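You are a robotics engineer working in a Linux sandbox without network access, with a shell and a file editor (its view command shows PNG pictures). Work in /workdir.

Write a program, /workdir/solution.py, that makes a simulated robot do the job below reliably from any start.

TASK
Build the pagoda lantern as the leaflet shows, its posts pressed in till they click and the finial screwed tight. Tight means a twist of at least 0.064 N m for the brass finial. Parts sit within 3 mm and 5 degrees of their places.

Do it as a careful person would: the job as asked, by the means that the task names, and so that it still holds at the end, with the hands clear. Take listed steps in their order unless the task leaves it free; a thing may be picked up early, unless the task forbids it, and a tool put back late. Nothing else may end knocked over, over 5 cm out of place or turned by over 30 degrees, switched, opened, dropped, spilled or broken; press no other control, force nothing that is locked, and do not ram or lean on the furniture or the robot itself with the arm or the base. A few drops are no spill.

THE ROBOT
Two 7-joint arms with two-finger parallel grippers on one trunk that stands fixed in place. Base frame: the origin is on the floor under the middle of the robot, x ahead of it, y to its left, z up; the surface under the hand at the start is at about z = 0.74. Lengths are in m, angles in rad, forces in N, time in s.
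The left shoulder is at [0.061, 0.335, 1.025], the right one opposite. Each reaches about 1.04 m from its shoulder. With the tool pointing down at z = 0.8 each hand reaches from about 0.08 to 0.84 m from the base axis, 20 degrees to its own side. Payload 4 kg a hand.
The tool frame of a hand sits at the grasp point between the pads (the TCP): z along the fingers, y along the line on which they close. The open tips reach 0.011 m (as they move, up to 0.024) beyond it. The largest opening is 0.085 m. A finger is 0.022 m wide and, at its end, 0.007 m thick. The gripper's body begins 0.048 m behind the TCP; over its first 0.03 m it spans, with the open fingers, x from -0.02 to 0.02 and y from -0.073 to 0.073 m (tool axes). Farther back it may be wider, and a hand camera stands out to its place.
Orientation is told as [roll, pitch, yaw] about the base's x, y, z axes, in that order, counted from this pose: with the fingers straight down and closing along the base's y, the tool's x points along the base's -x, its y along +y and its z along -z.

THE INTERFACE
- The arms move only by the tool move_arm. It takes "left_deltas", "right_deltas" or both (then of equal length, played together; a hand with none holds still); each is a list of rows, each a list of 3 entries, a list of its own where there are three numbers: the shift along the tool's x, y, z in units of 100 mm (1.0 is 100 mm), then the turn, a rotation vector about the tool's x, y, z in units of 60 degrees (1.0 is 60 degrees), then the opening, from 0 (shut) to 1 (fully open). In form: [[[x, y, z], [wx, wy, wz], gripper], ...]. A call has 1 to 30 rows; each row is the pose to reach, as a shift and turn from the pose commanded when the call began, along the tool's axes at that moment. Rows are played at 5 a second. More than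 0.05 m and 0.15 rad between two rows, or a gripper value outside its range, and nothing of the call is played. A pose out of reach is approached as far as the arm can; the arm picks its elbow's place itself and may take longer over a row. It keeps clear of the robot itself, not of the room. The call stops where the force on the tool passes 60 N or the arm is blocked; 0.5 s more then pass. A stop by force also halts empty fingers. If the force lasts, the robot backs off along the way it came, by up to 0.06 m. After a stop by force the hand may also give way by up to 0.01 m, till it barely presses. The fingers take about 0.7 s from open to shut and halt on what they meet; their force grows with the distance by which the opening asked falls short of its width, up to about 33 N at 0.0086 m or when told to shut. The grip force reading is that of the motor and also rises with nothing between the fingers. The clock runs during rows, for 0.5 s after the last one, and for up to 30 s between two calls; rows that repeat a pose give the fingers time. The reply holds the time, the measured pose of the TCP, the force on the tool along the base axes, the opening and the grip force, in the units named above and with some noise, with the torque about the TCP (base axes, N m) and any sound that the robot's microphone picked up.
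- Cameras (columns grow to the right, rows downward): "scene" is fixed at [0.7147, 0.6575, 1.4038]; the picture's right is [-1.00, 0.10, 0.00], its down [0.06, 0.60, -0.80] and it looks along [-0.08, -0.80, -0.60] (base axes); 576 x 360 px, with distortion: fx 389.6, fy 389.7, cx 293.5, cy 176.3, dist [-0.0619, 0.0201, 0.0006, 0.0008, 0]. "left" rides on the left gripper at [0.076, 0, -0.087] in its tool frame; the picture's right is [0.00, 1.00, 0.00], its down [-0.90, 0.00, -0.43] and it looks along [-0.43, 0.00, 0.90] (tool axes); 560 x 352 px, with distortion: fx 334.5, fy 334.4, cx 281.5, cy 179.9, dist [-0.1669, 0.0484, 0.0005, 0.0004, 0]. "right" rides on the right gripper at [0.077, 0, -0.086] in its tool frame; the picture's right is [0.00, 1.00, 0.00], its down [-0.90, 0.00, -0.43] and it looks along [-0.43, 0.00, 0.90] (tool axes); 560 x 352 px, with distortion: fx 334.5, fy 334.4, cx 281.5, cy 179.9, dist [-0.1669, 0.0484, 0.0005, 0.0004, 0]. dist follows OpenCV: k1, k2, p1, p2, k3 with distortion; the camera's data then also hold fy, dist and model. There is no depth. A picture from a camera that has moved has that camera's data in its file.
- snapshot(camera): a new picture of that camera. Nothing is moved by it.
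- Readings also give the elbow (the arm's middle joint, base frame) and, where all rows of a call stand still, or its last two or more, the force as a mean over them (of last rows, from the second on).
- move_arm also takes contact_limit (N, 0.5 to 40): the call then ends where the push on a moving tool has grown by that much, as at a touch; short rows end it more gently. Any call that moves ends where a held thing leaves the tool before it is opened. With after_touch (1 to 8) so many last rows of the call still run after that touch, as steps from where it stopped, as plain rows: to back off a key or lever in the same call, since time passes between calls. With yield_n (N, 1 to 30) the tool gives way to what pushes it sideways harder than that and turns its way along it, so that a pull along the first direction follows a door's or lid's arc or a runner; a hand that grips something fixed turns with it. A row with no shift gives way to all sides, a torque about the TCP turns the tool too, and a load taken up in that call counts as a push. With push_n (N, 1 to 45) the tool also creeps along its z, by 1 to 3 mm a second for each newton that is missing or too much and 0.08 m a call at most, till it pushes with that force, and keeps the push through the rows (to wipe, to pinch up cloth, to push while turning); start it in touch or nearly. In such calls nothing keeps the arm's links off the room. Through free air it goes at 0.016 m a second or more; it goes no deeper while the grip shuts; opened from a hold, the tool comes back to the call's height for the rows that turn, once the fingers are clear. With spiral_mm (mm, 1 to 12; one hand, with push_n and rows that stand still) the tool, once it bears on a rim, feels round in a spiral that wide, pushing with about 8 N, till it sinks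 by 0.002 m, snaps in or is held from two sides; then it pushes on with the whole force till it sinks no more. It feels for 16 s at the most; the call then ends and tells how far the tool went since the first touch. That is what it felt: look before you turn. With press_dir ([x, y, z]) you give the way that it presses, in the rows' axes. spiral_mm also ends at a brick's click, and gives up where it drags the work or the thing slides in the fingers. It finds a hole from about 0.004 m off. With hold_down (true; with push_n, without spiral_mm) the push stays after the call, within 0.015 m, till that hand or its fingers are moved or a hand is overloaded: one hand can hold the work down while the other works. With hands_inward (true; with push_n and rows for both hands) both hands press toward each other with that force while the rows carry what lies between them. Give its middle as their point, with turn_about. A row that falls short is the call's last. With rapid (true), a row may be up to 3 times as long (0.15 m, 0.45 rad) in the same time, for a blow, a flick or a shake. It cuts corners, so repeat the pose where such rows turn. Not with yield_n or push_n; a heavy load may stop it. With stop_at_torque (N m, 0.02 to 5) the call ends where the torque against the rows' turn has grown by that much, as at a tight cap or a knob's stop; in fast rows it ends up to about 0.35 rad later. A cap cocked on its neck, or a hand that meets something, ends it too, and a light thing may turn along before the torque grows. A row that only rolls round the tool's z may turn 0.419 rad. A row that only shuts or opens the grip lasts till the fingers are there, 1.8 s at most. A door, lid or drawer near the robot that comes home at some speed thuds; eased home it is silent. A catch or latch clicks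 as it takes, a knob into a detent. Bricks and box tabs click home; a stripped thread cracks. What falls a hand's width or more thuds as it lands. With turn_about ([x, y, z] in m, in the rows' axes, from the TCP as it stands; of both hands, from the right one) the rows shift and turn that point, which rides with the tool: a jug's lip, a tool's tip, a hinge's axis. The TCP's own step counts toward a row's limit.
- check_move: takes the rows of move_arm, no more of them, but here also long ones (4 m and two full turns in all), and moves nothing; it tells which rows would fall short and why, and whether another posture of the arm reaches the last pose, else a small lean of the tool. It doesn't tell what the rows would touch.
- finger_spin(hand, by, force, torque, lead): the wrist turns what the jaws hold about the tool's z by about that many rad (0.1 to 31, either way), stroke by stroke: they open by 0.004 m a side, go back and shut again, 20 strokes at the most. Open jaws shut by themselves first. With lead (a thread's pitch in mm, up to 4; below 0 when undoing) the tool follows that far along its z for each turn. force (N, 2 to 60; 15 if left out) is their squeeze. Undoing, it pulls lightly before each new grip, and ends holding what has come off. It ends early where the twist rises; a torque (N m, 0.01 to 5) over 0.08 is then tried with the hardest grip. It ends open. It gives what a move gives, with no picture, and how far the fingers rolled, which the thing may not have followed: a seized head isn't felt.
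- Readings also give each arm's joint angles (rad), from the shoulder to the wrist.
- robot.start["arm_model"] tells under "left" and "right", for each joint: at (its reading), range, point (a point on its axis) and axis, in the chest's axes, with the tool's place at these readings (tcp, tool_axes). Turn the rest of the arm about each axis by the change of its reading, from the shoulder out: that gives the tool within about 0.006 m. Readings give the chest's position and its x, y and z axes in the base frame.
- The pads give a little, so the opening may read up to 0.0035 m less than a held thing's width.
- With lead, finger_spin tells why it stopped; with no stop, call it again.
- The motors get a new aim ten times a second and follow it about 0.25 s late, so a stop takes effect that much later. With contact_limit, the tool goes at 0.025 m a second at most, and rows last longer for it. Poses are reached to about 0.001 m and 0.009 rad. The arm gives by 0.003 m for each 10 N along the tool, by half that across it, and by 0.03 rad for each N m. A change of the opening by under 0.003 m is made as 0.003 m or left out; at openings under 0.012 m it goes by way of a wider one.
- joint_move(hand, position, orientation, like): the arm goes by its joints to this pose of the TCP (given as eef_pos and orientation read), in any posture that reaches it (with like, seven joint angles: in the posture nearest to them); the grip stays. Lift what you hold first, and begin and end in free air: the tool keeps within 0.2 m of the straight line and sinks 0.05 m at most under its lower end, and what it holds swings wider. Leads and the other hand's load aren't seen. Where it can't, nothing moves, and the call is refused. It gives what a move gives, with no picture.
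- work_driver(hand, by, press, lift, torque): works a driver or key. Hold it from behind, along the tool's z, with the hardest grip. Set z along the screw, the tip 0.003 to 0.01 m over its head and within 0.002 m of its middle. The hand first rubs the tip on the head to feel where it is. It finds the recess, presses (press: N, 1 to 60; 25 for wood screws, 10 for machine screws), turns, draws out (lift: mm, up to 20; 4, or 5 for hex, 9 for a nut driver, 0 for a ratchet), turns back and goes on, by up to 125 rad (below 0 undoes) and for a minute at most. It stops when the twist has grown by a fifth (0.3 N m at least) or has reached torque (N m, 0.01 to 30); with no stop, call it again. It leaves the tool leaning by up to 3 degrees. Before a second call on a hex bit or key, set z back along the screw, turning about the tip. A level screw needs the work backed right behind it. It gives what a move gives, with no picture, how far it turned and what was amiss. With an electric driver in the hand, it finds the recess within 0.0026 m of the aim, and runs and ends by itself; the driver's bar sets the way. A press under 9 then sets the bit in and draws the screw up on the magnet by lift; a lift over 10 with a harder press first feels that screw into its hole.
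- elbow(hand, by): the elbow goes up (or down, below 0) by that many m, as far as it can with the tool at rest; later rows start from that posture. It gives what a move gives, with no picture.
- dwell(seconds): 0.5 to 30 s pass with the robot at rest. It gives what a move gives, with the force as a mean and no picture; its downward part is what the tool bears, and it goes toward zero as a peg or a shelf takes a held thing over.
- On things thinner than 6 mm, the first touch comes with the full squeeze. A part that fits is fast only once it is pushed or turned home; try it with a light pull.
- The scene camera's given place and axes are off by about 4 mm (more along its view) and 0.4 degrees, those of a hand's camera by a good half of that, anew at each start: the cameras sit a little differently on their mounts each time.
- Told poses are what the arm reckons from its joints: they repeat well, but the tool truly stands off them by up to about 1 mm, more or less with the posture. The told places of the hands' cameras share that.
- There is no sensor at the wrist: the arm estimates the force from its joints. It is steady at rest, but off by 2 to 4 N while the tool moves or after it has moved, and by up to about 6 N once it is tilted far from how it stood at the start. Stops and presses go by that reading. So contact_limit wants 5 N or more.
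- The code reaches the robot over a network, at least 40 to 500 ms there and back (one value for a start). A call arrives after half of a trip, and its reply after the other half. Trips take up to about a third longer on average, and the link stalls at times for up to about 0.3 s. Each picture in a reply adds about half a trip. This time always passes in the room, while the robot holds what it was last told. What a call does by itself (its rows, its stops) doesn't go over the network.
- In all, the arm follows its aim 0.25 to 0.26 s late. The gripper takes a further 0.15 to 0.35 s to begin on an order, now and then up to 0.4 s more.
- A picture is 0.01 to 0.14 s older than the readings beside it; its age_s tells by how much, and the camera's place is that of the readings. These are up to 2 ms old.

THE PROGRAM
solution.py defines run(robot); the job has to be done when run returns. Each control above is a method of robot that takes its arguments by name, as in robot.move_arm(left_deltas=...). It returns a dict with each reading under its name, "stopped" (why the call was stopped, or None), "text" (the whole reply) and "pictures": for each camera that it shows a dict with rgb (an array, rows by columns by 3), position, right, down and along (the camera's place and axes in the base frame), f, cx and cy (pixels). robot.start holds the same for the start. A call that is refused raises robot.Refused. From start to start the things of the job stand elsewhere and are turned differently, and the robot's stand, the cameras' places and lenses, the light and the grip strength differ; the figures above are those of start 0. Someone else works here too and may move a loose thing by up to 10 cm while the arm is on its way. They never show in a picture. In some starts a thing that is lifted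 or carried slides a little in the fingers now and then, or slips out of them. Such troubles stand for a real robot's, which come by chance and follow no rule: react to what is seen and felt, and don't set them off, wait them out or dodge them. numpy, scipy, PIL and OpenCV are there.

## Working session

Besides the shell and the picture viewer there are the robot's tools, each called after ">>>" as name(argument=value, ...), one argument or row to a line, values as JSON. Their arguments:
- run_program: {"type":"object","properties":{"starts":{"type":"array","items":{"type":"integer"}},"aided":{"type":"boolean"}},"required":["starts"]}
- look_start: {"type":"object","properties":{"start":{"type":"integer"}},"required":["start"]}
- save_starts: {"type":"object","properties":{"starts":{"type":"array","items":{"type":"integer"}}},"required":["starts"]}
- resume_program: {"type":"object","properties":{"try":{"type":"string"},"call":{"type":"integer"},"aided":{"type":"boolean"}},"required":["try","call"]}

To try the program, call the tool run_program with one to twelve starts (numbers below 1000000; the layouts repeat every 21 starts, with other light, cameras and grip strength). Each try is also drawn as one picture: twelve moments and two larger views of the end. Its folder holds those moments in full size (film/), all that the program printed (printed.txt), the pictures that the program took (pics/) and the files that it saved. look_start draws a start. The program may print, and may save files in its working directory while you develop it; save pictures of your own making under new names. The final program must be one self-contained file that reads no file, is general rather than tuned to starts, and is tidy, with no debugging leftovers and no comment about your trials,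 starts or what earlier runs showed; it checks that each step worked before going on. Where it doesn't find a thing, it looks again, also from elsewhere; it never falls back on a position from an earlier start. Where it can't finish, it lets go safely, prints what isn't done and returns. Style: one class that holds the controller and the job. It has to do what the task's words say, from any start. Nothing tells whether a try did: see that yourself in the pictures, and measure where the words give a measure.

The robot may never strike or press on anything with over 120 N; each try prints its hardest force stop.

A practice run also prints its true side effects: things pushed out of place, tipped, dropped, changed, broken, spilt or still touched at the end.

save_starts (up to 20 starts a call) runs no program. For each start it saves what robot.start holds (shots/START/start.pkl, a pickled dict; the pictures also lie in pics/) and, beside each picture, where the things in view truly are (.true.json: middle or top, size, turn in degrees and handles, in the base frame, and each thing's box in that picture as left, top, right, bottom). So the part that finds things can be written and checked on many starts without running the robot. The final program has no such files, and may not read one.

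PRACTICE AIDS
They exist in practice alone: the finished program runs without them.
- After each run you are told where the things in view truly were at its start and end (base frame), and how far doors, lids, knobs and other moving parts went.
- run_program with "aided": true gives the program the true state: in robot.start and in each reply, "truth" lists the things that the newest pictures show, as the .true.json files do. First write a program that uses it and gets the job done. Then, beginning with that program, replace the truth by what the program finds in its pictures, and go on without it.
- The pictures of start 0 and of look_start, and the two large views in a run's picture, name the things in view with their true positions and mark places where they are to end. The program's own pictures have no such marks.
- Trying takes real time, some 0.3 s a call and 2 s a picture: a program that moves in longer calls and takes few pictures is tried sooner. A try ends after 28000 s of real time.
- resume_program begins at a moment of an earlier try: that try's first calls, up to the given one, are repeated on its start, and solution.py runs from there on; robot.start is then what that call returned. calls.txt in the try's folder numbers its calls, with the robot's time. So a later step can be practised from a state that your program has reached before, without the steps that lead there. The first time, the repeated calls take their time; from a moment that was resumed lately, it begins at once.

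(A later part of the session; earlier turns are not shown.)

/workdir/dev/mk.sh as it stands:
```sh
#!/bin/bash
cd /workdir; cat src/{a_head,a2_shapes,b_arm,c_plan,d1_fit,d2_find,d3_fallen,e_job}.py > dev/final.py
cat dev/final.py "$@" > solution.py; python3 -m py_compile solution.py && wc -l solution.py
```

```bash
cd /workdir && dev/mk.sh && cmp solution.py dev/final.py && md5sum solution.py && grep -c "open(\|pickle\|truth" solution.py; awk 'length>120' solution.py | wc -l
```

```text
1488 solution.py
29d077fcad22b946c3ad9b31cefbfa77  solution.py
0
0
```

>>> run_program(
  starts=[150,151,152,153,154,155,156,157,158,159,160,161],
  aided=false,
)

```text
start 150: the program ran to its end; ended at 1057 s after 446 calls; force stops 0; side effects: none; picture: runs/044_start150/film.png
truly, at the start (base frame, m): lantern plinth middle [0.613, 0.019, 0.756], turned -92.0 degrees; fretwork pane middle [0.619, 0.293, 0.793], turned -1.0 degrees; fretwork pane middle [0.619, 0.243, 0.793], turned -1.0 degrees; fretwork pane middle [0.618, 0.193, 0.793], turned -1.0 degrees; fretwork pane middle [0.618, 0.143, 0.793], turned -1.0 degrees; pink votive middle [0.751, 0.138, 0.77], turned 112.0 degrees; pagoda roof middle [0.784, -0.181, 0.784], turned -96.0 degrees; grooved post middle [0.554, -0.209, 0.808], turned -72.0 degrees; grooved post middle [0.573, -0.266, 0.808], turned -72.0 degrees; grooved post middle [0.63, -0.247, 0.808], turned -72.0 degrees; grooved post middle [0.611, -0.19, 0.808], turned -72.0 degrees; brass finial middle [0.739, -0.04, 0.754], turned 71.0 degrees; pane block middle [0.618, 0.218, 0.753], turned -91.0 degrees; post block middle [0.592, -0.228, 0.751], turned -72.0 degrees; drip pan middle [0.61, -0.388, 0.765], turned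 -90.0 degrees; drip pan middle [0.61, -0.475, 0.765], turned -90.0 degrees
truly, at the end (base frame, m): lantern plinth middle [0.606, 0.018, 0.756], turned -92.0 degrees; fretwork pane middle [0.604, -0.032, 0.811], turned -1.0 degrees; pagoda roof middle [0.606, 0.018, 0.904], turned -92.0 degrees; grooved post middle [0.654, -0.034, 0.811], turned -93.0 degrees; brass finial middle [0.606, 0.018, 0.959], turned -127.0 degrees; drip pan middle [0.61, -0.475, 0.765], turned -90.0 degrees; drip pan middle [0.61, -0.388, 0.765], turned -90.0 degrees; drip pan middle [0.61, -0.562, 0.765], turned -90.0 degrees; drip pan middle [0.688, -0.431, 0.765], turned -90.0 degrees; drip pan middle [0.688, -0.519, 0.765], turned -90.0 degrees; peg board middle [0.7, -0.475, 0.753], turned -90.0 degrees; post block middle [0.591, -0.228, 0.751], turned -72.0 degrees; pane block middle [0.618, 0.218, 0.753], turned -91.0 degrees; plain brass cup middle [0.785, -0.415, 0.771], turned -90.0 degrees; plain brass cup middle [0.785, -0.355, 0.771], turned -90.0 degrees
Setback: the post slipped out of the fingers
Done: the lantern is built.

start 151: the program ran to its end; ended at 833 s after 392 calls; force stops 0; side effects: none; picture: runs/044_start151/film.png
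truly, at the start (base frame, m): lantern plinth middle [0.765, 0.211, 0.756], turned 6.0 degrees; fretwork pane middle [0.599, 0.325, 0.793], turned -3.0 degrees; fretwork pane middle [0.596, 0.275, 0.793], turned -3.0 degrees; fretwork pane middle [0.593, 0.225, 0.793], turned -3.0 degrees; fretwork pane middle [0.59, 0.175, 0.793], turned -3.0 degrees; pink votive middle [0.569, -0.103, 0.77], turned -32.0 degrees; pagoda roof middle [0.713, -0.008, 0.784], turned -98.0 degrees; grooved post middle [0.572, -0.181, 0.808], turned -89.0 degrees; grooved post middle [0.573, -0.241, 0.808], turned -89.0 degrees; grooved post middle [0.633, -0.241, 0.808], turned -89.0 degrees; grooved post middle [0.632, -0.181, 0.808], turned -89.0 degrees; brass finial middle [0.577, 0.052, 0.754], turned 111.0 degrees; pane block middle [0.595, 0.25, 0.753], turned -93.0 degrees; post block middle [0.603, -0.211, 0.751], turned -89.0 degrees; drip pan middle [0.61, -0.338, 0.765], turned -90.0 degrees; drip pan middle [0.688, -0.381, 0.765], turned -90.0 degrees
truly, at the end (base frame, m): lantern plinth middle [0.758, 0.198, 0.756], turned 32.0 degrees; fretwork pane middle [0.599, 0.325, 0.793], turned -3.0 degrees; fretwork pane middle [0.727, 0.344, 0.787], turned -1.0 degrees; fretwork pane middle [0.784, 0.156, 0.811], turned 32.0 degrees; fretwork pane middle [0.801, 0.224, 0.811], turned -58.0 degrees; pink votive middle [0.758, 0.198, 0.794], turned 52.0 degrees; pagoda roof middle [0.713, -0.008, 0.784], turned -98.0 degrees; grooved post middle [0.689, 0.215, 0.811], turned 32.0 degrees; grooved post middle [0.827, 0.182, 0.811], turned 32.0 degrees; grooved post middle [0.774, 0.267, 0.811], turned 32.0 degrees; grooved post middle [0.742, 0.129, 0.811], turned -147.0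 degrees; brass finial middle [0.577, 0.052, 0.754], turned 111.0 degrees; drip pan middle [0.61, -0.425, 0.765], turned -90.0 degrees; drip pan middle [0.61, -0.512, 0.765], turned -90.0 degrees; drip pan middle [0.61, -0.338, 0.765], turned -90.0 degrees; drip pan middle [0.688, -0.469, 0.765], turned -90.0 degrees
Setback: the pane slipped out of the fingers
Setback: the pane is not to be seen
Setback: the pane is not to be seen
Setback: the pane is not to be seen
Setback: the pane is not to be seen
Setback: the pane is not to be seen
Setback: the pane is not to be seen
Not done: roof, finial, pane, pane

start 152: the program ran to its end; ended at 946 s after 456 calls; force stops 0; side effects: none; picture: runs/044_start152/film.png
truly, at the start (base frame, m): lantern plinth middle [0.705, 0.017, 0.756], turned -79.0 degrees; fretwork pane middle [0.634, 0.313, 0.793], turned -2.0 degrees; fretwork pane middle [0.632, 0.263, 0.793], turned -2.0 degrees; fretwork pane middle [0.63, 0.213, 0.793], turned -2.0 degrees; fretwork pane middle [0.628, 0.163, 0.793], turned -2.0 degrees; pink votive middle [0.739, 0.249, 0.77], turned 15.0 degrees; pagoda roof middle [0.814, -0.204, 0.784], turned -94.0 degrees; grooved post middle [0.607, -0.127, 0.808], turned -100.0 degrees; grooved post middle [0.597, -0.186, 0.808], turned -100.0 degrees; grooved post middle [0.656, -0.197, 0.808], turned -100.0 degrees; grooved post middle [0.667, -0.137, 0.808], turned -100.0 degrees; brass finial middle [0.611, -0.284, 0.754], turned 111.0 degrees; pane block middle [0.631, 0.238, 0.753], turned -92.0 degrees; post block middle [0.632, -0.162, 0.751], turned -100.0 degrees; drip pan middle [0.66, -0.388, 0.765], turned -90.0 degrees; drip pan middle [0.66, -0.475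, 0.765], turned -90.0 degrees
truly, at the end (base frame, m): lantern plinth middle [0.706, 0.016, 0.756], turned -79.0 degrees; fretwork pane middle [0.696, 0.065, 0.811], turned 12.0 degrees; pink votive middle [0.707, 0.017, 0.794], turned 22.0 degrees; pagoda roof middle [0.705, 0.015, 0.904], turned -78.0 degrees; grooved post middle [0.745, 0.075, 0.811], turned -80.0 degrees; grooved post middle [0.647, 0.055, 0.811], turned -78.0 degrees; brass finial middle [0.705, 0.015, 0.959], turned 95.0 degrees; drip pan middle [0.66, -0.475, 0.765], turned -90.0 degrees; drip pan middle [0.66, -0.388, 0.765], turned -90.0 degrees; drip pan middle [0.66, -0.562, 0.765], turned -90.0 degrees; drip pan middle [0.738, -0.431, 0.765], turned -90.0 degrees; drip pan middle [0.738, -0.519, 0.765], turned -90.0 degrees; pane block middle [0.631, 0.237, 0.753], turned -92.0 degrees; peg board middle [0.75, -0.475, 0.753], turned -90.0 degrees; plain brass cup middle [0.835, -0.475, 0.771], turned -90.0 degrees; post block middle [0.631, -0.162, 0.751], turned -100.0 degrees
Done: the lantern is built.

start 153: the program ran to its end; ended at 944 s after 392 calls; force stops 0; side effects: none; picture: runs/044_start153/film.png
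truly, at the start (base frame, m): lantern plinth middle [0.632, 0.127, 0.756], turned -93.0 degrees; fretwork pane middle [0.589, 0.402, 0.793], turned 1.0 degrees; fretwork pane middle [0.59, 0.352, 0.793], turned 1.0 degrees; fretwork pane middle [0.591, 0.302, 0.793], turned 1.0 degrees; fretwork pane middle [0.592, 0.252, 0.793], turned 1.0 degrees; pink votive middle [0.779, 0.292, 0.77], turned -7.0 degrees; pagoda roof middle [0.775, -0.102, 0.784], turned -86.0 degrees; grooved post middle [0.573, -0.097, 0.808], turned -103.0 degrees; grooved post middle [0.56, -0.155, 0.808], turned -103.0 degrees; grooved post middle [0.618, -0.169, 0.808], turned -103.0 degrees; grooved post middle [0.632, -0.111, 0.808], turned -103.0 degrees; brass finial middle [0.515, 0.198, 0.754], turned 123.0 degrees; post block middle [0.596, -0.133, 0.751], turned -103.0 degrees; drip pan middle [0.61, -0.288, 0.765], turned -90.0 degrees; pane block middle [0.59, 0.327, 0.753], turned -89.0 degrees; drip pan middle [0.61, -0.375, 0.765], turned -90.0 degrees
truly, at the end (base frame, m): lantern plinth middle [0.633, 0.125, 0.756], turned -94.0 degrees; fretwork pane middle [0.63, 0.075, 0.811], turned -3.0 degrees; pink votive middle [0.632, 0.125, 0.794], turned -14.0 degrees; pagoda roof middle [0.633, 0.125, 0.904], turned -94.0 degrees; grooved post middle [0.579, 0.079, 0.811], turned -95.0 degrees; grooved post middle [0.679, 0.072, 0.811], turned -93.0 degrees; brass finial middle [0.633, 0.125, 0.959], turned 86.0 degrees; drip pan middle [0.61, -0.462, 0.765], turned -90.0 degrees; drip pan middle [0.61, -0.375, 0.765], turned -90.0 degrees; pane block middle [0.59, 0.325, 0.753], turned -89.0 degrees; drip pan middle [0.688, -0.419, 0.765], turned -90.0 degrees; drip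 pan middle [0.61, -0.288, 0.765], turned -90.0 degrees; drip pan middle [0.688, -0.331, 0.765], turned -90.0 degrees; peg board middle [0.7, -0.375, 0.753], turned -90.0 degrees; candelabra foot middle [0.745, -0.67, 0.834], turned -90.0 degrees; plain brass cup middle [0.785, -0.255, 0.771], turned -90.0 degrees
Done: the lantern is built.

start 154: the program ran to its end; ended at 991 s after 455 calls; force stops 0; side effects: none; picture: runs/044_start154/film.png
truly, at the start (base frame, m): lantern plinth middle [0.676, 0.069, 0.756], turned -84.0 degrees; fretwork pane middle [0.613, 0.348, 0.793], turned -8.0 degrees; fretwork pane middle [0.606, 0.298, 0.793], turned -8.0 degrees; fretwork pane middle [0.599, 0.249, 0.793], turned -8.0 degrees; fretwork pane middle [0.592, 0.199, 0.793], turned -8.0 degrees; pink votive middle [0.717, 0.296, 0.77], turned 146.0 degrees; pagoda roof middle [0.743, -0.141, 0.784], turned -78.0 degrees; grooved post middle [0.538, -0.167, 0.808], turned -87.0 degrees; grooved post middle [0.541, -0.227, 0.808], turned -87.0 degrees; grooved post middle [0.601, -0.224, 0.808], turned -87.0 degrees; grooved post middle [0.598, -0.164, 0.808], turned -87.0 degrees; brass finial middle [0.79, 0.242, 0.754], turned -110.0 degrees; post block middle [0.569, -0.196, 0.751], turned -87.0 degrees; drip pan middle [0.61, -0.338, 0.765], turned -90.0 degrees; pane block middle [0.603, 0.274, 0.753], turned -98.0 degrees; drip pan middle [0.61, -0.425, 0.765], turned -90.0 degrees
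truly, at the end (base frame, m): lantern plinth middle [0.676, 0.07, 0.756], turned -84.0 degrees; fretwork pane middle [0.671, 0.119, 0.811], turned 5.0 degrees; pagoda roof middle [0.676, 0.07, 0.904], turned -85.0 degrees; grooved post middle [0.721, 0.124, 0.811], turned 5.0 degrees; grooved post middle [0.621, 0.115, 0.811], turned -85.0 degrees; brass finial middle [0.676, 0.07, 0.959], turned 48.0 degrees; drip pan middle [0.61, -0.425, 0.765], turned -90.0 degrees; drip pan middle [0.61, -0.512, 0.765], turned -90.0 degrees; drip pan middle [0.61, -0.338, 0.765], turned -90.0 degrees; drip pan middle [0.688, -0.469, 0.765], turned -90.0 degrees; drip pan middle [0.688, -0.381, 0.765], turned -90.0 degrees; pane block middle [0.603, 0.274, 0.753], turned -98.0 degrees; peg board middle [0.7, -0.425, 0.753], turned -90.0 degrees; plain brass cup middle [0.785, -0.425, 0.771], turned -90.0 degrees; plain brass cup middle [0.785, -0.485, 0.771], turned -90.0 degrees; post block middle [0.569, -0.196, 0.751], turned -88.0 degrees
Done: the lantern is built.

start 155: the program ran to its end; ended at 976 s after 410 calls; force stops 0; side effects: none; picture: runs/044_start155/film.png
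truly, at the start (base frame, m): lantern plinth middle [0.71, -0.023, 0.756], turned 85.0 degrees; fretwork pane middle [0.597, 0.264, 0.793], turned 3.0 degrees; fretwork pane middle [0.6, 0.214, 0.793], turned 3.0 degrees; fretwork pane middle [0.603, 0.164, 0.793], turned 3.0 degrees; fretwork pane middle [0.605, 0.114, 0.793], turned 3.0 degrees; pink votive middle [0.805, 0.119, 0.77], turned -171.0 degrees; pagoda roof middle [0.768, -0.224, 0.784], turned -92.0 degrees; grooved post middle [0.572, -0.252, 0.808], turned -97.0 degrees; grooved post middle [0.565, -0.311, 0.808], turned -97.0 degrees; grooved post middle [0.624, -0.318, 0.808], turned -97.0 degrees; grooved post middle [0.631, -0.259, 0.808], turned -97.0 degrees; brass finial middle [0.592, -0.179, 0.754], turned -99.0 degrees; post block middle [0.598, -0.285, 0.751], turned -97.0 degrees; drip pan middle [0.61, -0.438, 0.765], turned -90.0 degrees; drip pan middle [0.61, -0.525, 0.765], turned -90.0 degrees; drip pan middle [0.688, -0.481, 0.765], turned -90.0 degrees
truly, at the end (base frame, m): lantern plinth middle [0.711, -0.023, 0.756], turned 71.0 degrees; fretwork pane middle [0.728, 0.024, 0.811], turned -19.0 degrees; pagoda roof middle [0.711, -0.023, 0.904], turned -108.0 degrees; grooved post middle [0.774, 0.008, 0.811], turned -110.0 degrees; grooved post middle [0.68, 0.04, 0.811], turned -18.0 degrees; brass finial middle [0.711, -0.023, 0.959], turned 103.0 degrees; drip pan middle [0.61, -0.438, 0.765], turned -90.0 degrees; drip pan middle [0.61, -0.525, 0.765], turned -90.0 degrees; drip pan middle [0.688, -0.481, 0.765], turned -90.0 degrees; drip pan middle [0.61, -0.612, 0.765], turned -90.0 degrees; post block middle [0.598, -0.285, 0.751], turned -97.0 degrees;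 drip pan middle [0.688, -0.569, 0.765], turned -90.0 degrees; peg board middle [0.7, -0.525, 0.753], turned -90.0 degrees; plain brass cup middle [0.785, -0.465, 0.771], turned -90.0 degrees; plain brass cup middle [0.785, -0.405, 0.771], turned -90.0 degrees; plain brass cup middle [0.785, -0.525, 0.771], turned -90.0 degrees
Done: the lantern is built.

start 156: the program ran to its end; ended at 1104 s after 452 calls; force stops 0; side effects: none; picture: runs/044_start156/film.png
truly, at the start (base frame, m): lantern plinth middle [0.59, 0.001, 0.756], turned -8.0 degrees; fretwork pane middle [0.593, 0.363, 0.793], turned -3.0 degrees; fretwork pane middle [0.591, 0.313, 0.793], turned -3.0 degrees; fretwork pane middle [0.588, 0.263, 0.793], turned -3.0 degrees; fretwork pane middle [0.585, 0.213, 0.793], turned -3.0 degrees; pink votive middle [0.697, 0.153, 0.77], turned -145.0 degrees; pagoda roof middle [0.786, -0.157, 0.784], turned -87.0 degrees; grooved post middle [0.553, -0.157, 0.808], turned -71.0 degrees; grooved post middle [0.572, -0.214, 0.808], turned -71.0 degrees; grooved post middle [0.628, -0.195, 0.808], turned -71.0 degrees; grooved post middle [0.609, -0.138, 0.808], turned -71.0 degrees; brass finial middle [0.772, 0.145, 0.754], turned 129.0 degrees; post block middle [0.591, -0.176, 0.751], turned -71.0 degrees; drip pan middle [0.61, -0.338, 0.765], turned -90.0 degrees; drip pan middle [0.61, -0.425, 0.765], turned -90.0 degrees; drip pan middle [0.688, -0.381, 0.765], turned -90.0 degrees
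truly, at the end (base frame, m): lantern plinth middle [0.595, -0.001, 0.756], turned -10.0 degrees; fretwork pane middle [0.605, 0.048, 0.811], turned -10.0 degrees; pink votive middle [0.596, -0.001, 0.794], turned -141.0 degrees; pagoda roof middle [0.596, -0.001, 0.904], turned -101.0 degrees; grooved post middle [0.654, 0.039, 0.811], turned -101.0 degrees; grooved post middle [0.555, 0.057, 0.811], turned -11.0 degrees; brass finial middle [0.596, -0.001, 0.959], turned 178.0 degrees; drip pan middle [0.61, -0.425, 0.765], turned -90.0 degrees; drip pan middle [0.61, -0.512, 0.765], turned -90.0 degrees; drip pan middle [0.61, -0.338, 0.765], turned -90.0 degrees; drip pan middle [0.688, -0.469, 0.765], turned -90.0 degrees; drip pan middle [0.688, -0.381, 0.765], turned -90.0 degrees; pane block middle [0.589, 0.289, 0.753], turned -93.0 degrees; peg board middle [0.7, -0.425, 0.753], turned -90.0 degrees; plain brass cup middle [0.785, -0.425, 0.771], turned -90.0 degrees; plain brass cup middle [0.785, -0.485, 0.771], turned -90.0 degrees
Setback: the finial is no longer where it was
Done: the lantern is built.

start 157: the program ran to its end; ended at 946 s after 393 calls; force stops 0; side effects: none; picture: runs/044_start157/film.png
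truly, at the start (base frame, m): lantern plinth middle [0.645, -0.032, 0.756], turned -104.0 degrees; fretwork pane middle [0.597, 0.253, 0.793], turned 0.0 degrees; fretwork pane middle [0.597, 0.203, 0.793], turned 0.0 degrees; fretwork pane middle [0.597, 0.153, 0.793], turned 0.0 degrees; fretwork pane middle [0.597, 0.103, 0.793], turned 0.0 degrees; pink votive middle [0.746, 0.145, 0.77], turned 173.0 degrees; pagoda roof middle [0.77, -0.215, 0.784], turned -90.0 degrees; grooved post middle [0.573, -0.224, 0.808], turned -84.0 degrees; grooved post middle [0.579, -0.284, 0.808], turned -84.0 degrees; grooved post middle [0.639, -0.278, 0.808], turned -84.0 degrees; grooved post middle [0.633, -0.219, 0.808], turned -84.0 degrees; brass finial middle [0.786, 0.05, 0.754], turned -43.0 degrees; pane block middle [0.597, 0.178, 0.753], turned -90.0 degrees; post block middle [0.606, -0.251, 0.751], turned -84.0 degrees; drip pan middle [0.61, -0.438, 0.765], turned -90.0 degrees; drip pan middle [0.61, -0.525, 0.765], turned -90.0 degrees
truly, at the end (base frame, m): lantern plinth middle [0.645, -0.032, 0.756], turned -104.0 degrees; fretwork pane middle [0.633, -0.08, 0.811], turned -15.0 degrees; pink votive middle [0.646, -0.032, 0.794], turned -166.0 degrees; pagoda roof middle [0.645, -0.032, 0.904], turned -104.0 degrees; grooved post middle [0.681, -0.093, 0.811], turned -105.0 degrees; grooved post middle [0.584, -0.068, 0.811], turned -104.0 degrees; brass finial middle [0.645, -0.032, 0.959], turned 77.0 degrees; drip pan middle [0.61, -0.438, 0.765], turned -90.0 degrees; drip pan middle [0.61, -0.525, 0.765], turned -90.0 degrees; drip pan middle [0.688, -0.481, 0.765], turned -90.0 degrees; drip pan middle [0.61, -0.612, 0.765], turned -90.0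 degrees; drip pan middle [0.688, -0.569, 0.765], turned -90.0 degrees; peg board middle [0.7, -0.525, 0.753], turned -90.0 degrees; post block middle [0.605, -0.252, 0.751], turned -85.0 degrees; plain brass cup middle [0.785, -0.405, 0.771], turned -90.0 degrees; pane block middle [0.597, 0.178, 0.753], turned -90.0 degrees
Done: the lantern is built.

start 158: the program ran to its end; ended at 939 s after 401 calls; force stops 0; side effects: none; picture: runs/044_start158/film.png
truly, at the start (base frame, m): lantern plinth middle [0.642, 0.025, 0.756], turned -91.0 degrees; fretwork pane middle [0.636, 0.294, 0.793], turned 7.0 degrees; fretwork pane middle [0.642, 0.244, 0.793], turned 7.0 degrees; fretwork pane middle [0.648, 0.194, 0.793], turned 7.0 degrees; fretwork pane middle [0.654, 0.145, 0.793], turned 7.0 degrees; pink votive middle [0.837, 0.073, 0.77], turned 19.0 degrees; pagoda roof middle [0.815, -0.126, 0.784], turned -93.0 degrees; grooved post middle [0.587, -0.185, 0.808], turned -89.0 degrees; grooved post middle [0.588, -0.245, 0.808], turned -89.0 degrees; grooved post middle [0.648, -0.244, 0.808], turned -89.0 degrees; grooved post middle [0.647, -0.184, 0.808], turned -89.0 degrees; brass finial middle [0.764, 0.174, 0.754], turned -116.0 degrees; post block middle [0.618, -0.215, 0.751], turned -89.0 degrees; drip pan middle [0.66, -0.388, 0.765], turned -90.0 degrees; pane block middle [0.645, 0.219, 0.753], turned -83.0 degrees; drip pan middle [0.66, -0.475, 0.765], turned -90.0 degrees
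truly, at the end (base frame, m): lantern plinth middle [0.641, 0.024, 0.756], turned -90.0 degrees; fretwork pane middle [0.642, 0.074, 0.811], turned 0.0 degrees; pink votive middle [0.641, 0.024, 0.794], turned -13.0 degrees; pagoda roof middle [0.641, 0.024, 0.904], turned -90.0 degrees; grooved post middle [0.592, 0.074, 0.811], turned -90.0 degrees; brass finial middle [0.641, 0.024, 0.959], turned 141.0 degrees; drip pan middle [0.66, -0.475, 0.765], turned -90.0 degrees; drip pan middle [0.66, -0.388, 0.765], turned -90.0 degrees; drip pan middle [0.66, -0.562, 0.765], turned -90.0 degrees; drip pan middle [0.738, -0.431, 0.765], turned -90.0 degrees; drip pan middle [0.738, -0.519, 0.765], turned -90.0 degrees; peg board middle [0.75, -0.475, 0.753], turned -90.0 degrees; post block middle [0.617, -0.216, 0.751], turned -89.0 degrees; pane block middle [0.645, 0.217, 0.753], turned -83.0 degrees; plain brass cup middle [0.835, -0.475, 0.771], turned -90.0 degrees; plain brass cup middle [0.835, -0.415, 0.771], turned -90.0 degrees
Setback: the finial slipped out of the fingers
Done: the lantern is built.

start 159: the program ran to its end; ended at 950 s after 390 calls; force stops 0; side effects: none; picture: runs/044_start159/film.png
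truly, at the start (base frame, m): lantern plinth middle [0.651, 0.014, 0.756], turned -175.0 degrees; fretwork pane middle [0.646, 0.305, 0.793], turned -7.0 degrees; fretwork pane middle [0.639, 0.256, 0.793], turned -7.0 degrees; fretwork pane middle [0.633, 0.206, 0.793], turned -7.0 degrees; fretwork pane middle [0.627, 0.156, 0.793], turned -7.0 degrees; pink votive middle [0.785, 0.02, 0.77], turned -6.0 degrees; pagoda roof middle [0.836, -0.179, 0.784], turned -88.0 degrees; grooved post middle [0.611, -0.136, 0.808], turned -69.0 degrees; grooved post middle [0.633, -0.192, 0.808], turned -69.0 degrees; grooved post middle [0.689, -0.17, 0.808], turned -69.0 degrees; grooved post middle [0.667, -0.114, 0.808], turned -69.0 degrees; brass finial middle [0.693, -0.285, 0.754], turned -83.0 degrees; post block middle [0.65, -0.153, 0.751], turned -69.0 degrees; pane block middle [0.636, 0.231, 0.753], turned -97.0 degrees; drip pan middle [0.66, -0.388, 0.765], turned -90.0 degrees; drip pan middle [0.66, -0.475, 0.765], turned -90.0 degrees
truly, at the end (base frame, m): lantern plinth middle [0.651, 0.013, 0.756], turned -175.0 degrees; fretwork pane middle [0.655, -0.037, 0.811], turned 4.0 degrees; pink votive middle [0.652, 0.013, 0.794], turned 52.0 degrees; pagoda roof middle [0.651, 0.012, 0.904], turned -85.0 degrees; grooved post middle [0.705, -0.033, 0.811], turned -85.0 degrees; grooved post middle [0.605, -0.04, 0.811], turned -85.0 degrees; brass finial middle [0.651, 0.012, 0.959], turned 160.0 degrees; drip pan middle [0.66, -0.475, 0.765], turned -90.0 degrees; drip pan middle [0.66, -0.388, 0.765], turned -90.0 degrees; drip pan middle [0.66, -0.562, 0.765], turned -90.0 degrees; drip pan middle [0.738, -0.431, 0.765], turned -90.0 degrees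; peg board middle [0.75, -0.475, 0.753], turned -90.0 degrees; pane block middle [0.636, 0.23, 0.753], turned -98.0 degrees; plain brass cup middle [0.835, -0.415, 0.771], turned -90.0 degrees; plain brass cup middle [0.835, -0.355, 0.771], turned -90.0 degrees; post block middle [0.649, -0.153, 0.751], turned -69.0 degrees
Setback: the right hand was stopped on its way
Setback: the votive slipped out of the fingers
Done: the lantern is built.

start 160: the program ran to its end; ended at 972 s after 385 calls; force stops 0; side effects: none; picture: runs/044_start160/film.png
truly, at the start (base frame, m): lantern plinth middle [0.595, -0.106, 0.756], turned -92.0 degrees; fretwork pane middle [0.6, 0.169, 0.793], turned -4.0 degrees; fretwork pane middle [0.597, 0.119, 0.793], turned -4.0 degrees; fretwork pane middle [0.593, 0.07, 0.793], turned -4.0 degrees; fretwork pane middle [0.59, 0.02, 0.793], turned -4.0 degrees; pink votive middle [0.814, 0.135, 0.77], turned -135.0 degrees; pagoda roof middle [0.773, -0.263, 0.784], turned -90.0 degrees; grooved post middle [0.564, -0.321, 0.808], turned -85.0 degrees; grooved post middle [0.569, -0.381, 0.808], turned -85.0 degrees; grooved post middle [0.629, -0.376, 0.808], turned -85.0 degrees; grooved post middle [0.623, -0.316, 0.808], turned -85.0 degrees; brass finial middle [0.713, -0.042, 0.754], turned -106.0 degrees; post block middle [0.596, -0.348, 0.751], turned -85.0 degrees; drip pan middle [0.61, -0.488, 0.765], turned -90.0 degrees; pane block middle [0.595, 0.095, 0.753], turned -94.0 degrees; drip pan middle [0.61, -0.575, 0.765], turned -90.0 degrees
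truly, at the end (base frame, m): lantern plinth middle [0.595, -0.106, 0.756], turned -92.0 degrees; fretwork pane middle [0.597, -0.056, 0.811], turned -3.0 degrees; fretwork pane middle [0.593, -0.156, 0.811], turned -2.0 degrees; pink votive middle [0.596, -0.106, 0.794], turned -112.0 degrees; pagoda roof middle [0.595, -0.106, 0.904], turned -92.0 degrees; grooved post middle [0.543, -0.154, 0.811], turned -92.0 degrees; grooved post middle [0.643, -0.158, 0.811], turned -93.0 degrees; grooved post middle [0.647, -0.058, 0.811], turned -93.0 degrees; grooved post middle [0.547, -0.054, 0.811], turned -92.0 degrees; brass finial middle [0.595, -0.106, 0.959], turned 61.0 degrees; drip pan middle [0.61, -0.488, 0.765], turned -90.0 degrees; post block middle [0.595, -0.349, 0.751], turned -84.0 degrees; drip pan middle [0.61, -0.575, 0.765], turned -90.0 degrees; drip pan middle [0.688, -0.531, 0.765], turned -90.0 degrees; drip pan middle [0.61, -0.662, 0.765], turned -90.0 degrees; drip pan middle [0.688, -0.619, 0.765], turned -90.0 degrees
Setback: the votive is no longer where it was
Done: the lantern is built.

start 161: the program ran to its end; ended at 889 s after 379 calls; force stops 0; side effects: none; picture: runs/044_start161/film.png
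truly, at the start (base frame, m): lantern plinth middle [0.722, 0.076, 0.756], turned 174.0 degrees; fretwork pane middle [0.624, 0.348, 0.793], turned -6.0 degrees; fretwork pane middle [0.619, 0.299, 0.793], turned -6.0 degrees; fretwork pane middle [0.615, 0.249, 0.793], turned -6.0 degrees; fretwork pane middle [0.61, 0.199, 0.793], turned -6.0 degrees; pink votive middle [0.848, 0.182, 0.77], turned 171.0 degrees; pagoda roof middle [0.747, -0.119, 0.784], turned -91.0 degrees; grooved post middle [0.552, -0.136, 0.808], turned -97.0 degrees; grooved post middle [0.545, -0.196, 0.808], turned -97.0 degrees; grooved post middle [0.604, -0.203, 0.808], turned -97.0 degrees; grooved post middle [0.611, -0.143, 0.808], turned -97.0 degrees; brass finial middle [0.551, 0.093, 0.754], turned 121.0 degrees; post block middle [0.578, -0.169, 0.751], turned -97.0 degrees; drip pan middle [0.61, -0.338, 0.765], turned -90.0 degrees; drip pan middle [0.61, -0.425, 0.765], turned -90.0 degrees; drip pan middle [0.688, -0.381, 0.765], turned -90.0 degrees
truly, at the end (base frame, m): lantern plinth middle [0.71, 0.084, 0.756], turned -164.0 degrees; fretwork pane middle [0.696, 0.132, 0.811], turned 16.0 degrees; pink votive middle [0.71, 0.084, 0.794], turned 156.0 degrees; pagoda roof middle [0.71, 0.084, 0.904], turned -74.0 degrees; grooved post middle [0.648, 0.118, 0.811], turned -73.0 degrees; grooved post middle [0.745, 0.146, 0.811], turned -72.0 degrees; brass finial middle [0.71, 0.084, 0.959], turned 106.0 degrees; drip pan middle [0.61, -0.425, 0.765], turned -90.0 degrees; drip pan middle [0.61, -0.512, 0.765], turned -90.0 degrees; drip pan middle [0.61, -0.338, 0.765], turned -90.0 degrees; drip pan middle [0.688, -0.469, 0.765], turned -90.0 degrees; drip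 pan middle [0.688, -0.381, 0.765], turned -90.0 degrees; peg board middle [0.7, -0.425, 0.753], turned -90.0 degrees; pane block middle [0.617, 0.274, 0.753], turned -95.0 degrees; plain brass cup middle [0.785, -0.425, 0.771], turned -90.0 degrees; plain brass cup middle [0.785, -0.485, 0.771], turned -90.0 degrees
Done: the lantern is built.
```

```bash
cd /workdir; md5sum solution.py; ls; ls runs | tail -30; ls runs/044_start151 runs/044_start151/pics | head -80; cat runs/044_start151/printed.txt
```

```text
29d077fcad22b946c3ad9b31cefbfa77  solution.py
__pycache__
dev
pics
runs
sheet.py
shots
solution.py
src
start0
view
038_start143
038_start144
038_start145
038_start147
038_start148
038_start149
038_start20
039_start0
039_start2
039_start9
040_start0
040_start2
040_start9
041_start0
041_start9
042_start140
042_start147
043_start140
044_start150
044_start151
044_start152
044_start153
044_start154
044_start155
044_start156
044_start157
044_start158
044_start159
044_start160
044_start161
runs/044_start151:
calls.txt
film
film.png
pics
printed.txt
solution.py

runs/044_start151/pics:
000_left.json
000_left.png
000_right.json
000_right.png
000_scene.json
000_scene.png
006_right.json
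006_right.png
009_right.json
009_right.png
011_right.json
011_right.png
014_right.json
014_right.png
018_left.json
018_left.png
020_left.json
020_left.png
023_left.json
023_left.png
025_left.json
025_left.png
028_left.json
028_left.png
030_left.json
030_left.png
033_left.json
033_left.png
035_left.json
035_left.png
041_right.json
041_right.png
043_right.json
043_right.png
045_right.json
045_right.png
048_right.json
048_right.png
055_left.json
055_left.png
060_left.json
060_left.png
067_left.json
067_left.png
069_left.json
069_left.png
074_left.json
074_left.png
081_left.json
081_left.png
086_left.json
086_left.png
091_left.json
091_left.png
094_left.json
094_left.png
116_left.json
116_left.png
121_left.json
121_left.png
124_left.json
124_left.png
141_left.json
141_left.png
146_left.json
146_left.png
148_left.json
148_left.png
162_left.json
162_left.png
165_left.json
Setback: the pane slipped out of the fingers
Setback: the pane is not to be seen
Setback: the pane is not to be seen
Setback: the pane is not to be seen
Setback: the pane is not to be seen
Setback: the pane is not to be seen
Setback: the pane is not to be seen
Not done: roof, finial, pane, pane
```

```bash
cd /workdir; ls runs/044_start151/pics | grep png | tail -45; tail -90 runs/044_start151/calls.txt | cut -c1-200
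```

```text
328_left.png
331_right.png
333_right.png
335_right.png
337_right.png
340_right.png
342_right.png
344_right.png
349_right.png
352_left.png
354_left.png
357_left.png
359_left.png
361_left.png
363_left.png
365_left.png
367_left.png
370_right.png
372_right.png
374_right.png
377_right.png
379_right.png
381_right.png
383_right.png
385_right.png
388_left.png
390_left.png
392_left.png
394_left.png
397_left.png
399_left.png
401_left.png
403_left.png
406_right.png
408_right.png
410_right.png
412_right.png
414_right.png
416_right.png
419_right.png
424_right.png
427_left.png
429_left.png
431_left.png
436_left.png
303 635.9 s snapshot
304 638.7 s move_arm
305 639.8 s move_arm
306 644.9 s joint_move
307 647.9 s move_arm
308 648.1 s snapshot
309 651.1 s move_arm
310 655.8 s move_arm
311 656.0 s snapshot
312 658.8 s move_arm
313 658.9 s snapshot
314 662.4 s move_arm
315 662.5 s snapshot
316 665.4 s move_arm
317 665.6 s snapshot
318 673.8 s move_arm
319 674.0 s snapshot
320 676.8 s move_arm
321 677.0 s snapshot
322 680.4 s move_arm
323 680.6 s snapshot
324 683.4 s move_arm
325 683.6 s snapshot
326 686.2 s move_arm
327 690.3 s move_arm
328 690.5 s snapshot
329 693.3 s move_arm
330 693.5 s snapshot
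331 696.9 s move_arm
332 697.1 s snapshot
333 699.9 s move_arm
334 700.1 s snapshot
335 708.7 s move_arm
336 708.9 s snapshot
337 711.8 s move_arm
338 712.0 s snapshot
339 715.4 s move_arm
340 715.6 s snapshot
341 718.4 s move_arm
342 718.6 s snapshot
343 721.4 s move_arm
344 725.9 s move_arm
345 726.1 s snapshot
346 728.9 s move_arm
347 729.1 s snapshot
348 732.4 s move_arm
349 732.6 s snapshot
350 735.4 s move_arm
351 735.6 s snapshot
352 744.6 s move_arm
353 744.8 s snapshot
354 747.7 s move_arm
355 747.9 s snapshot
356 751.3 s move_arm
357 751.5 s snapshot
358 754.3 s move_arm
359 754.6 s snapshot
360 757.4 s move_arm
361 761.9 s move_arm
362 762.1 s snapshot
363 765.0 s move_arm
364 765.2 s snapshot
365 768.6 s move_arm
366 768.7 s snapshot
367 771.5 s move_arm
368 771.7 s snapshot
369 780.5 s move_arm
370 780.7 s snapshot
371 783.5 s move_arm
372 783.7 s snapshot
373 787.1 s move_arm
374 787.3 s snapshot
375 790.4 s move_arm
376 791.5 s move_arm
377 797.3 s joint_move
378 799.7 s move_arm
379 799.9 s snapshot
380 802.3 s move_arm
381 806.4 s move_arm
382 806.6 s snapshot
383 809.4 s move_arm
384 809.6 s snapshot
385 813.0 s move_arm
386 813.2 s snapshot
387 816.0 s move_arm
388 817.0 s move_arm
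389 822.7 s joint_move
390 825.0 s move_arm
391 825.2 s snapshot
392 832.7 s move_arm
```

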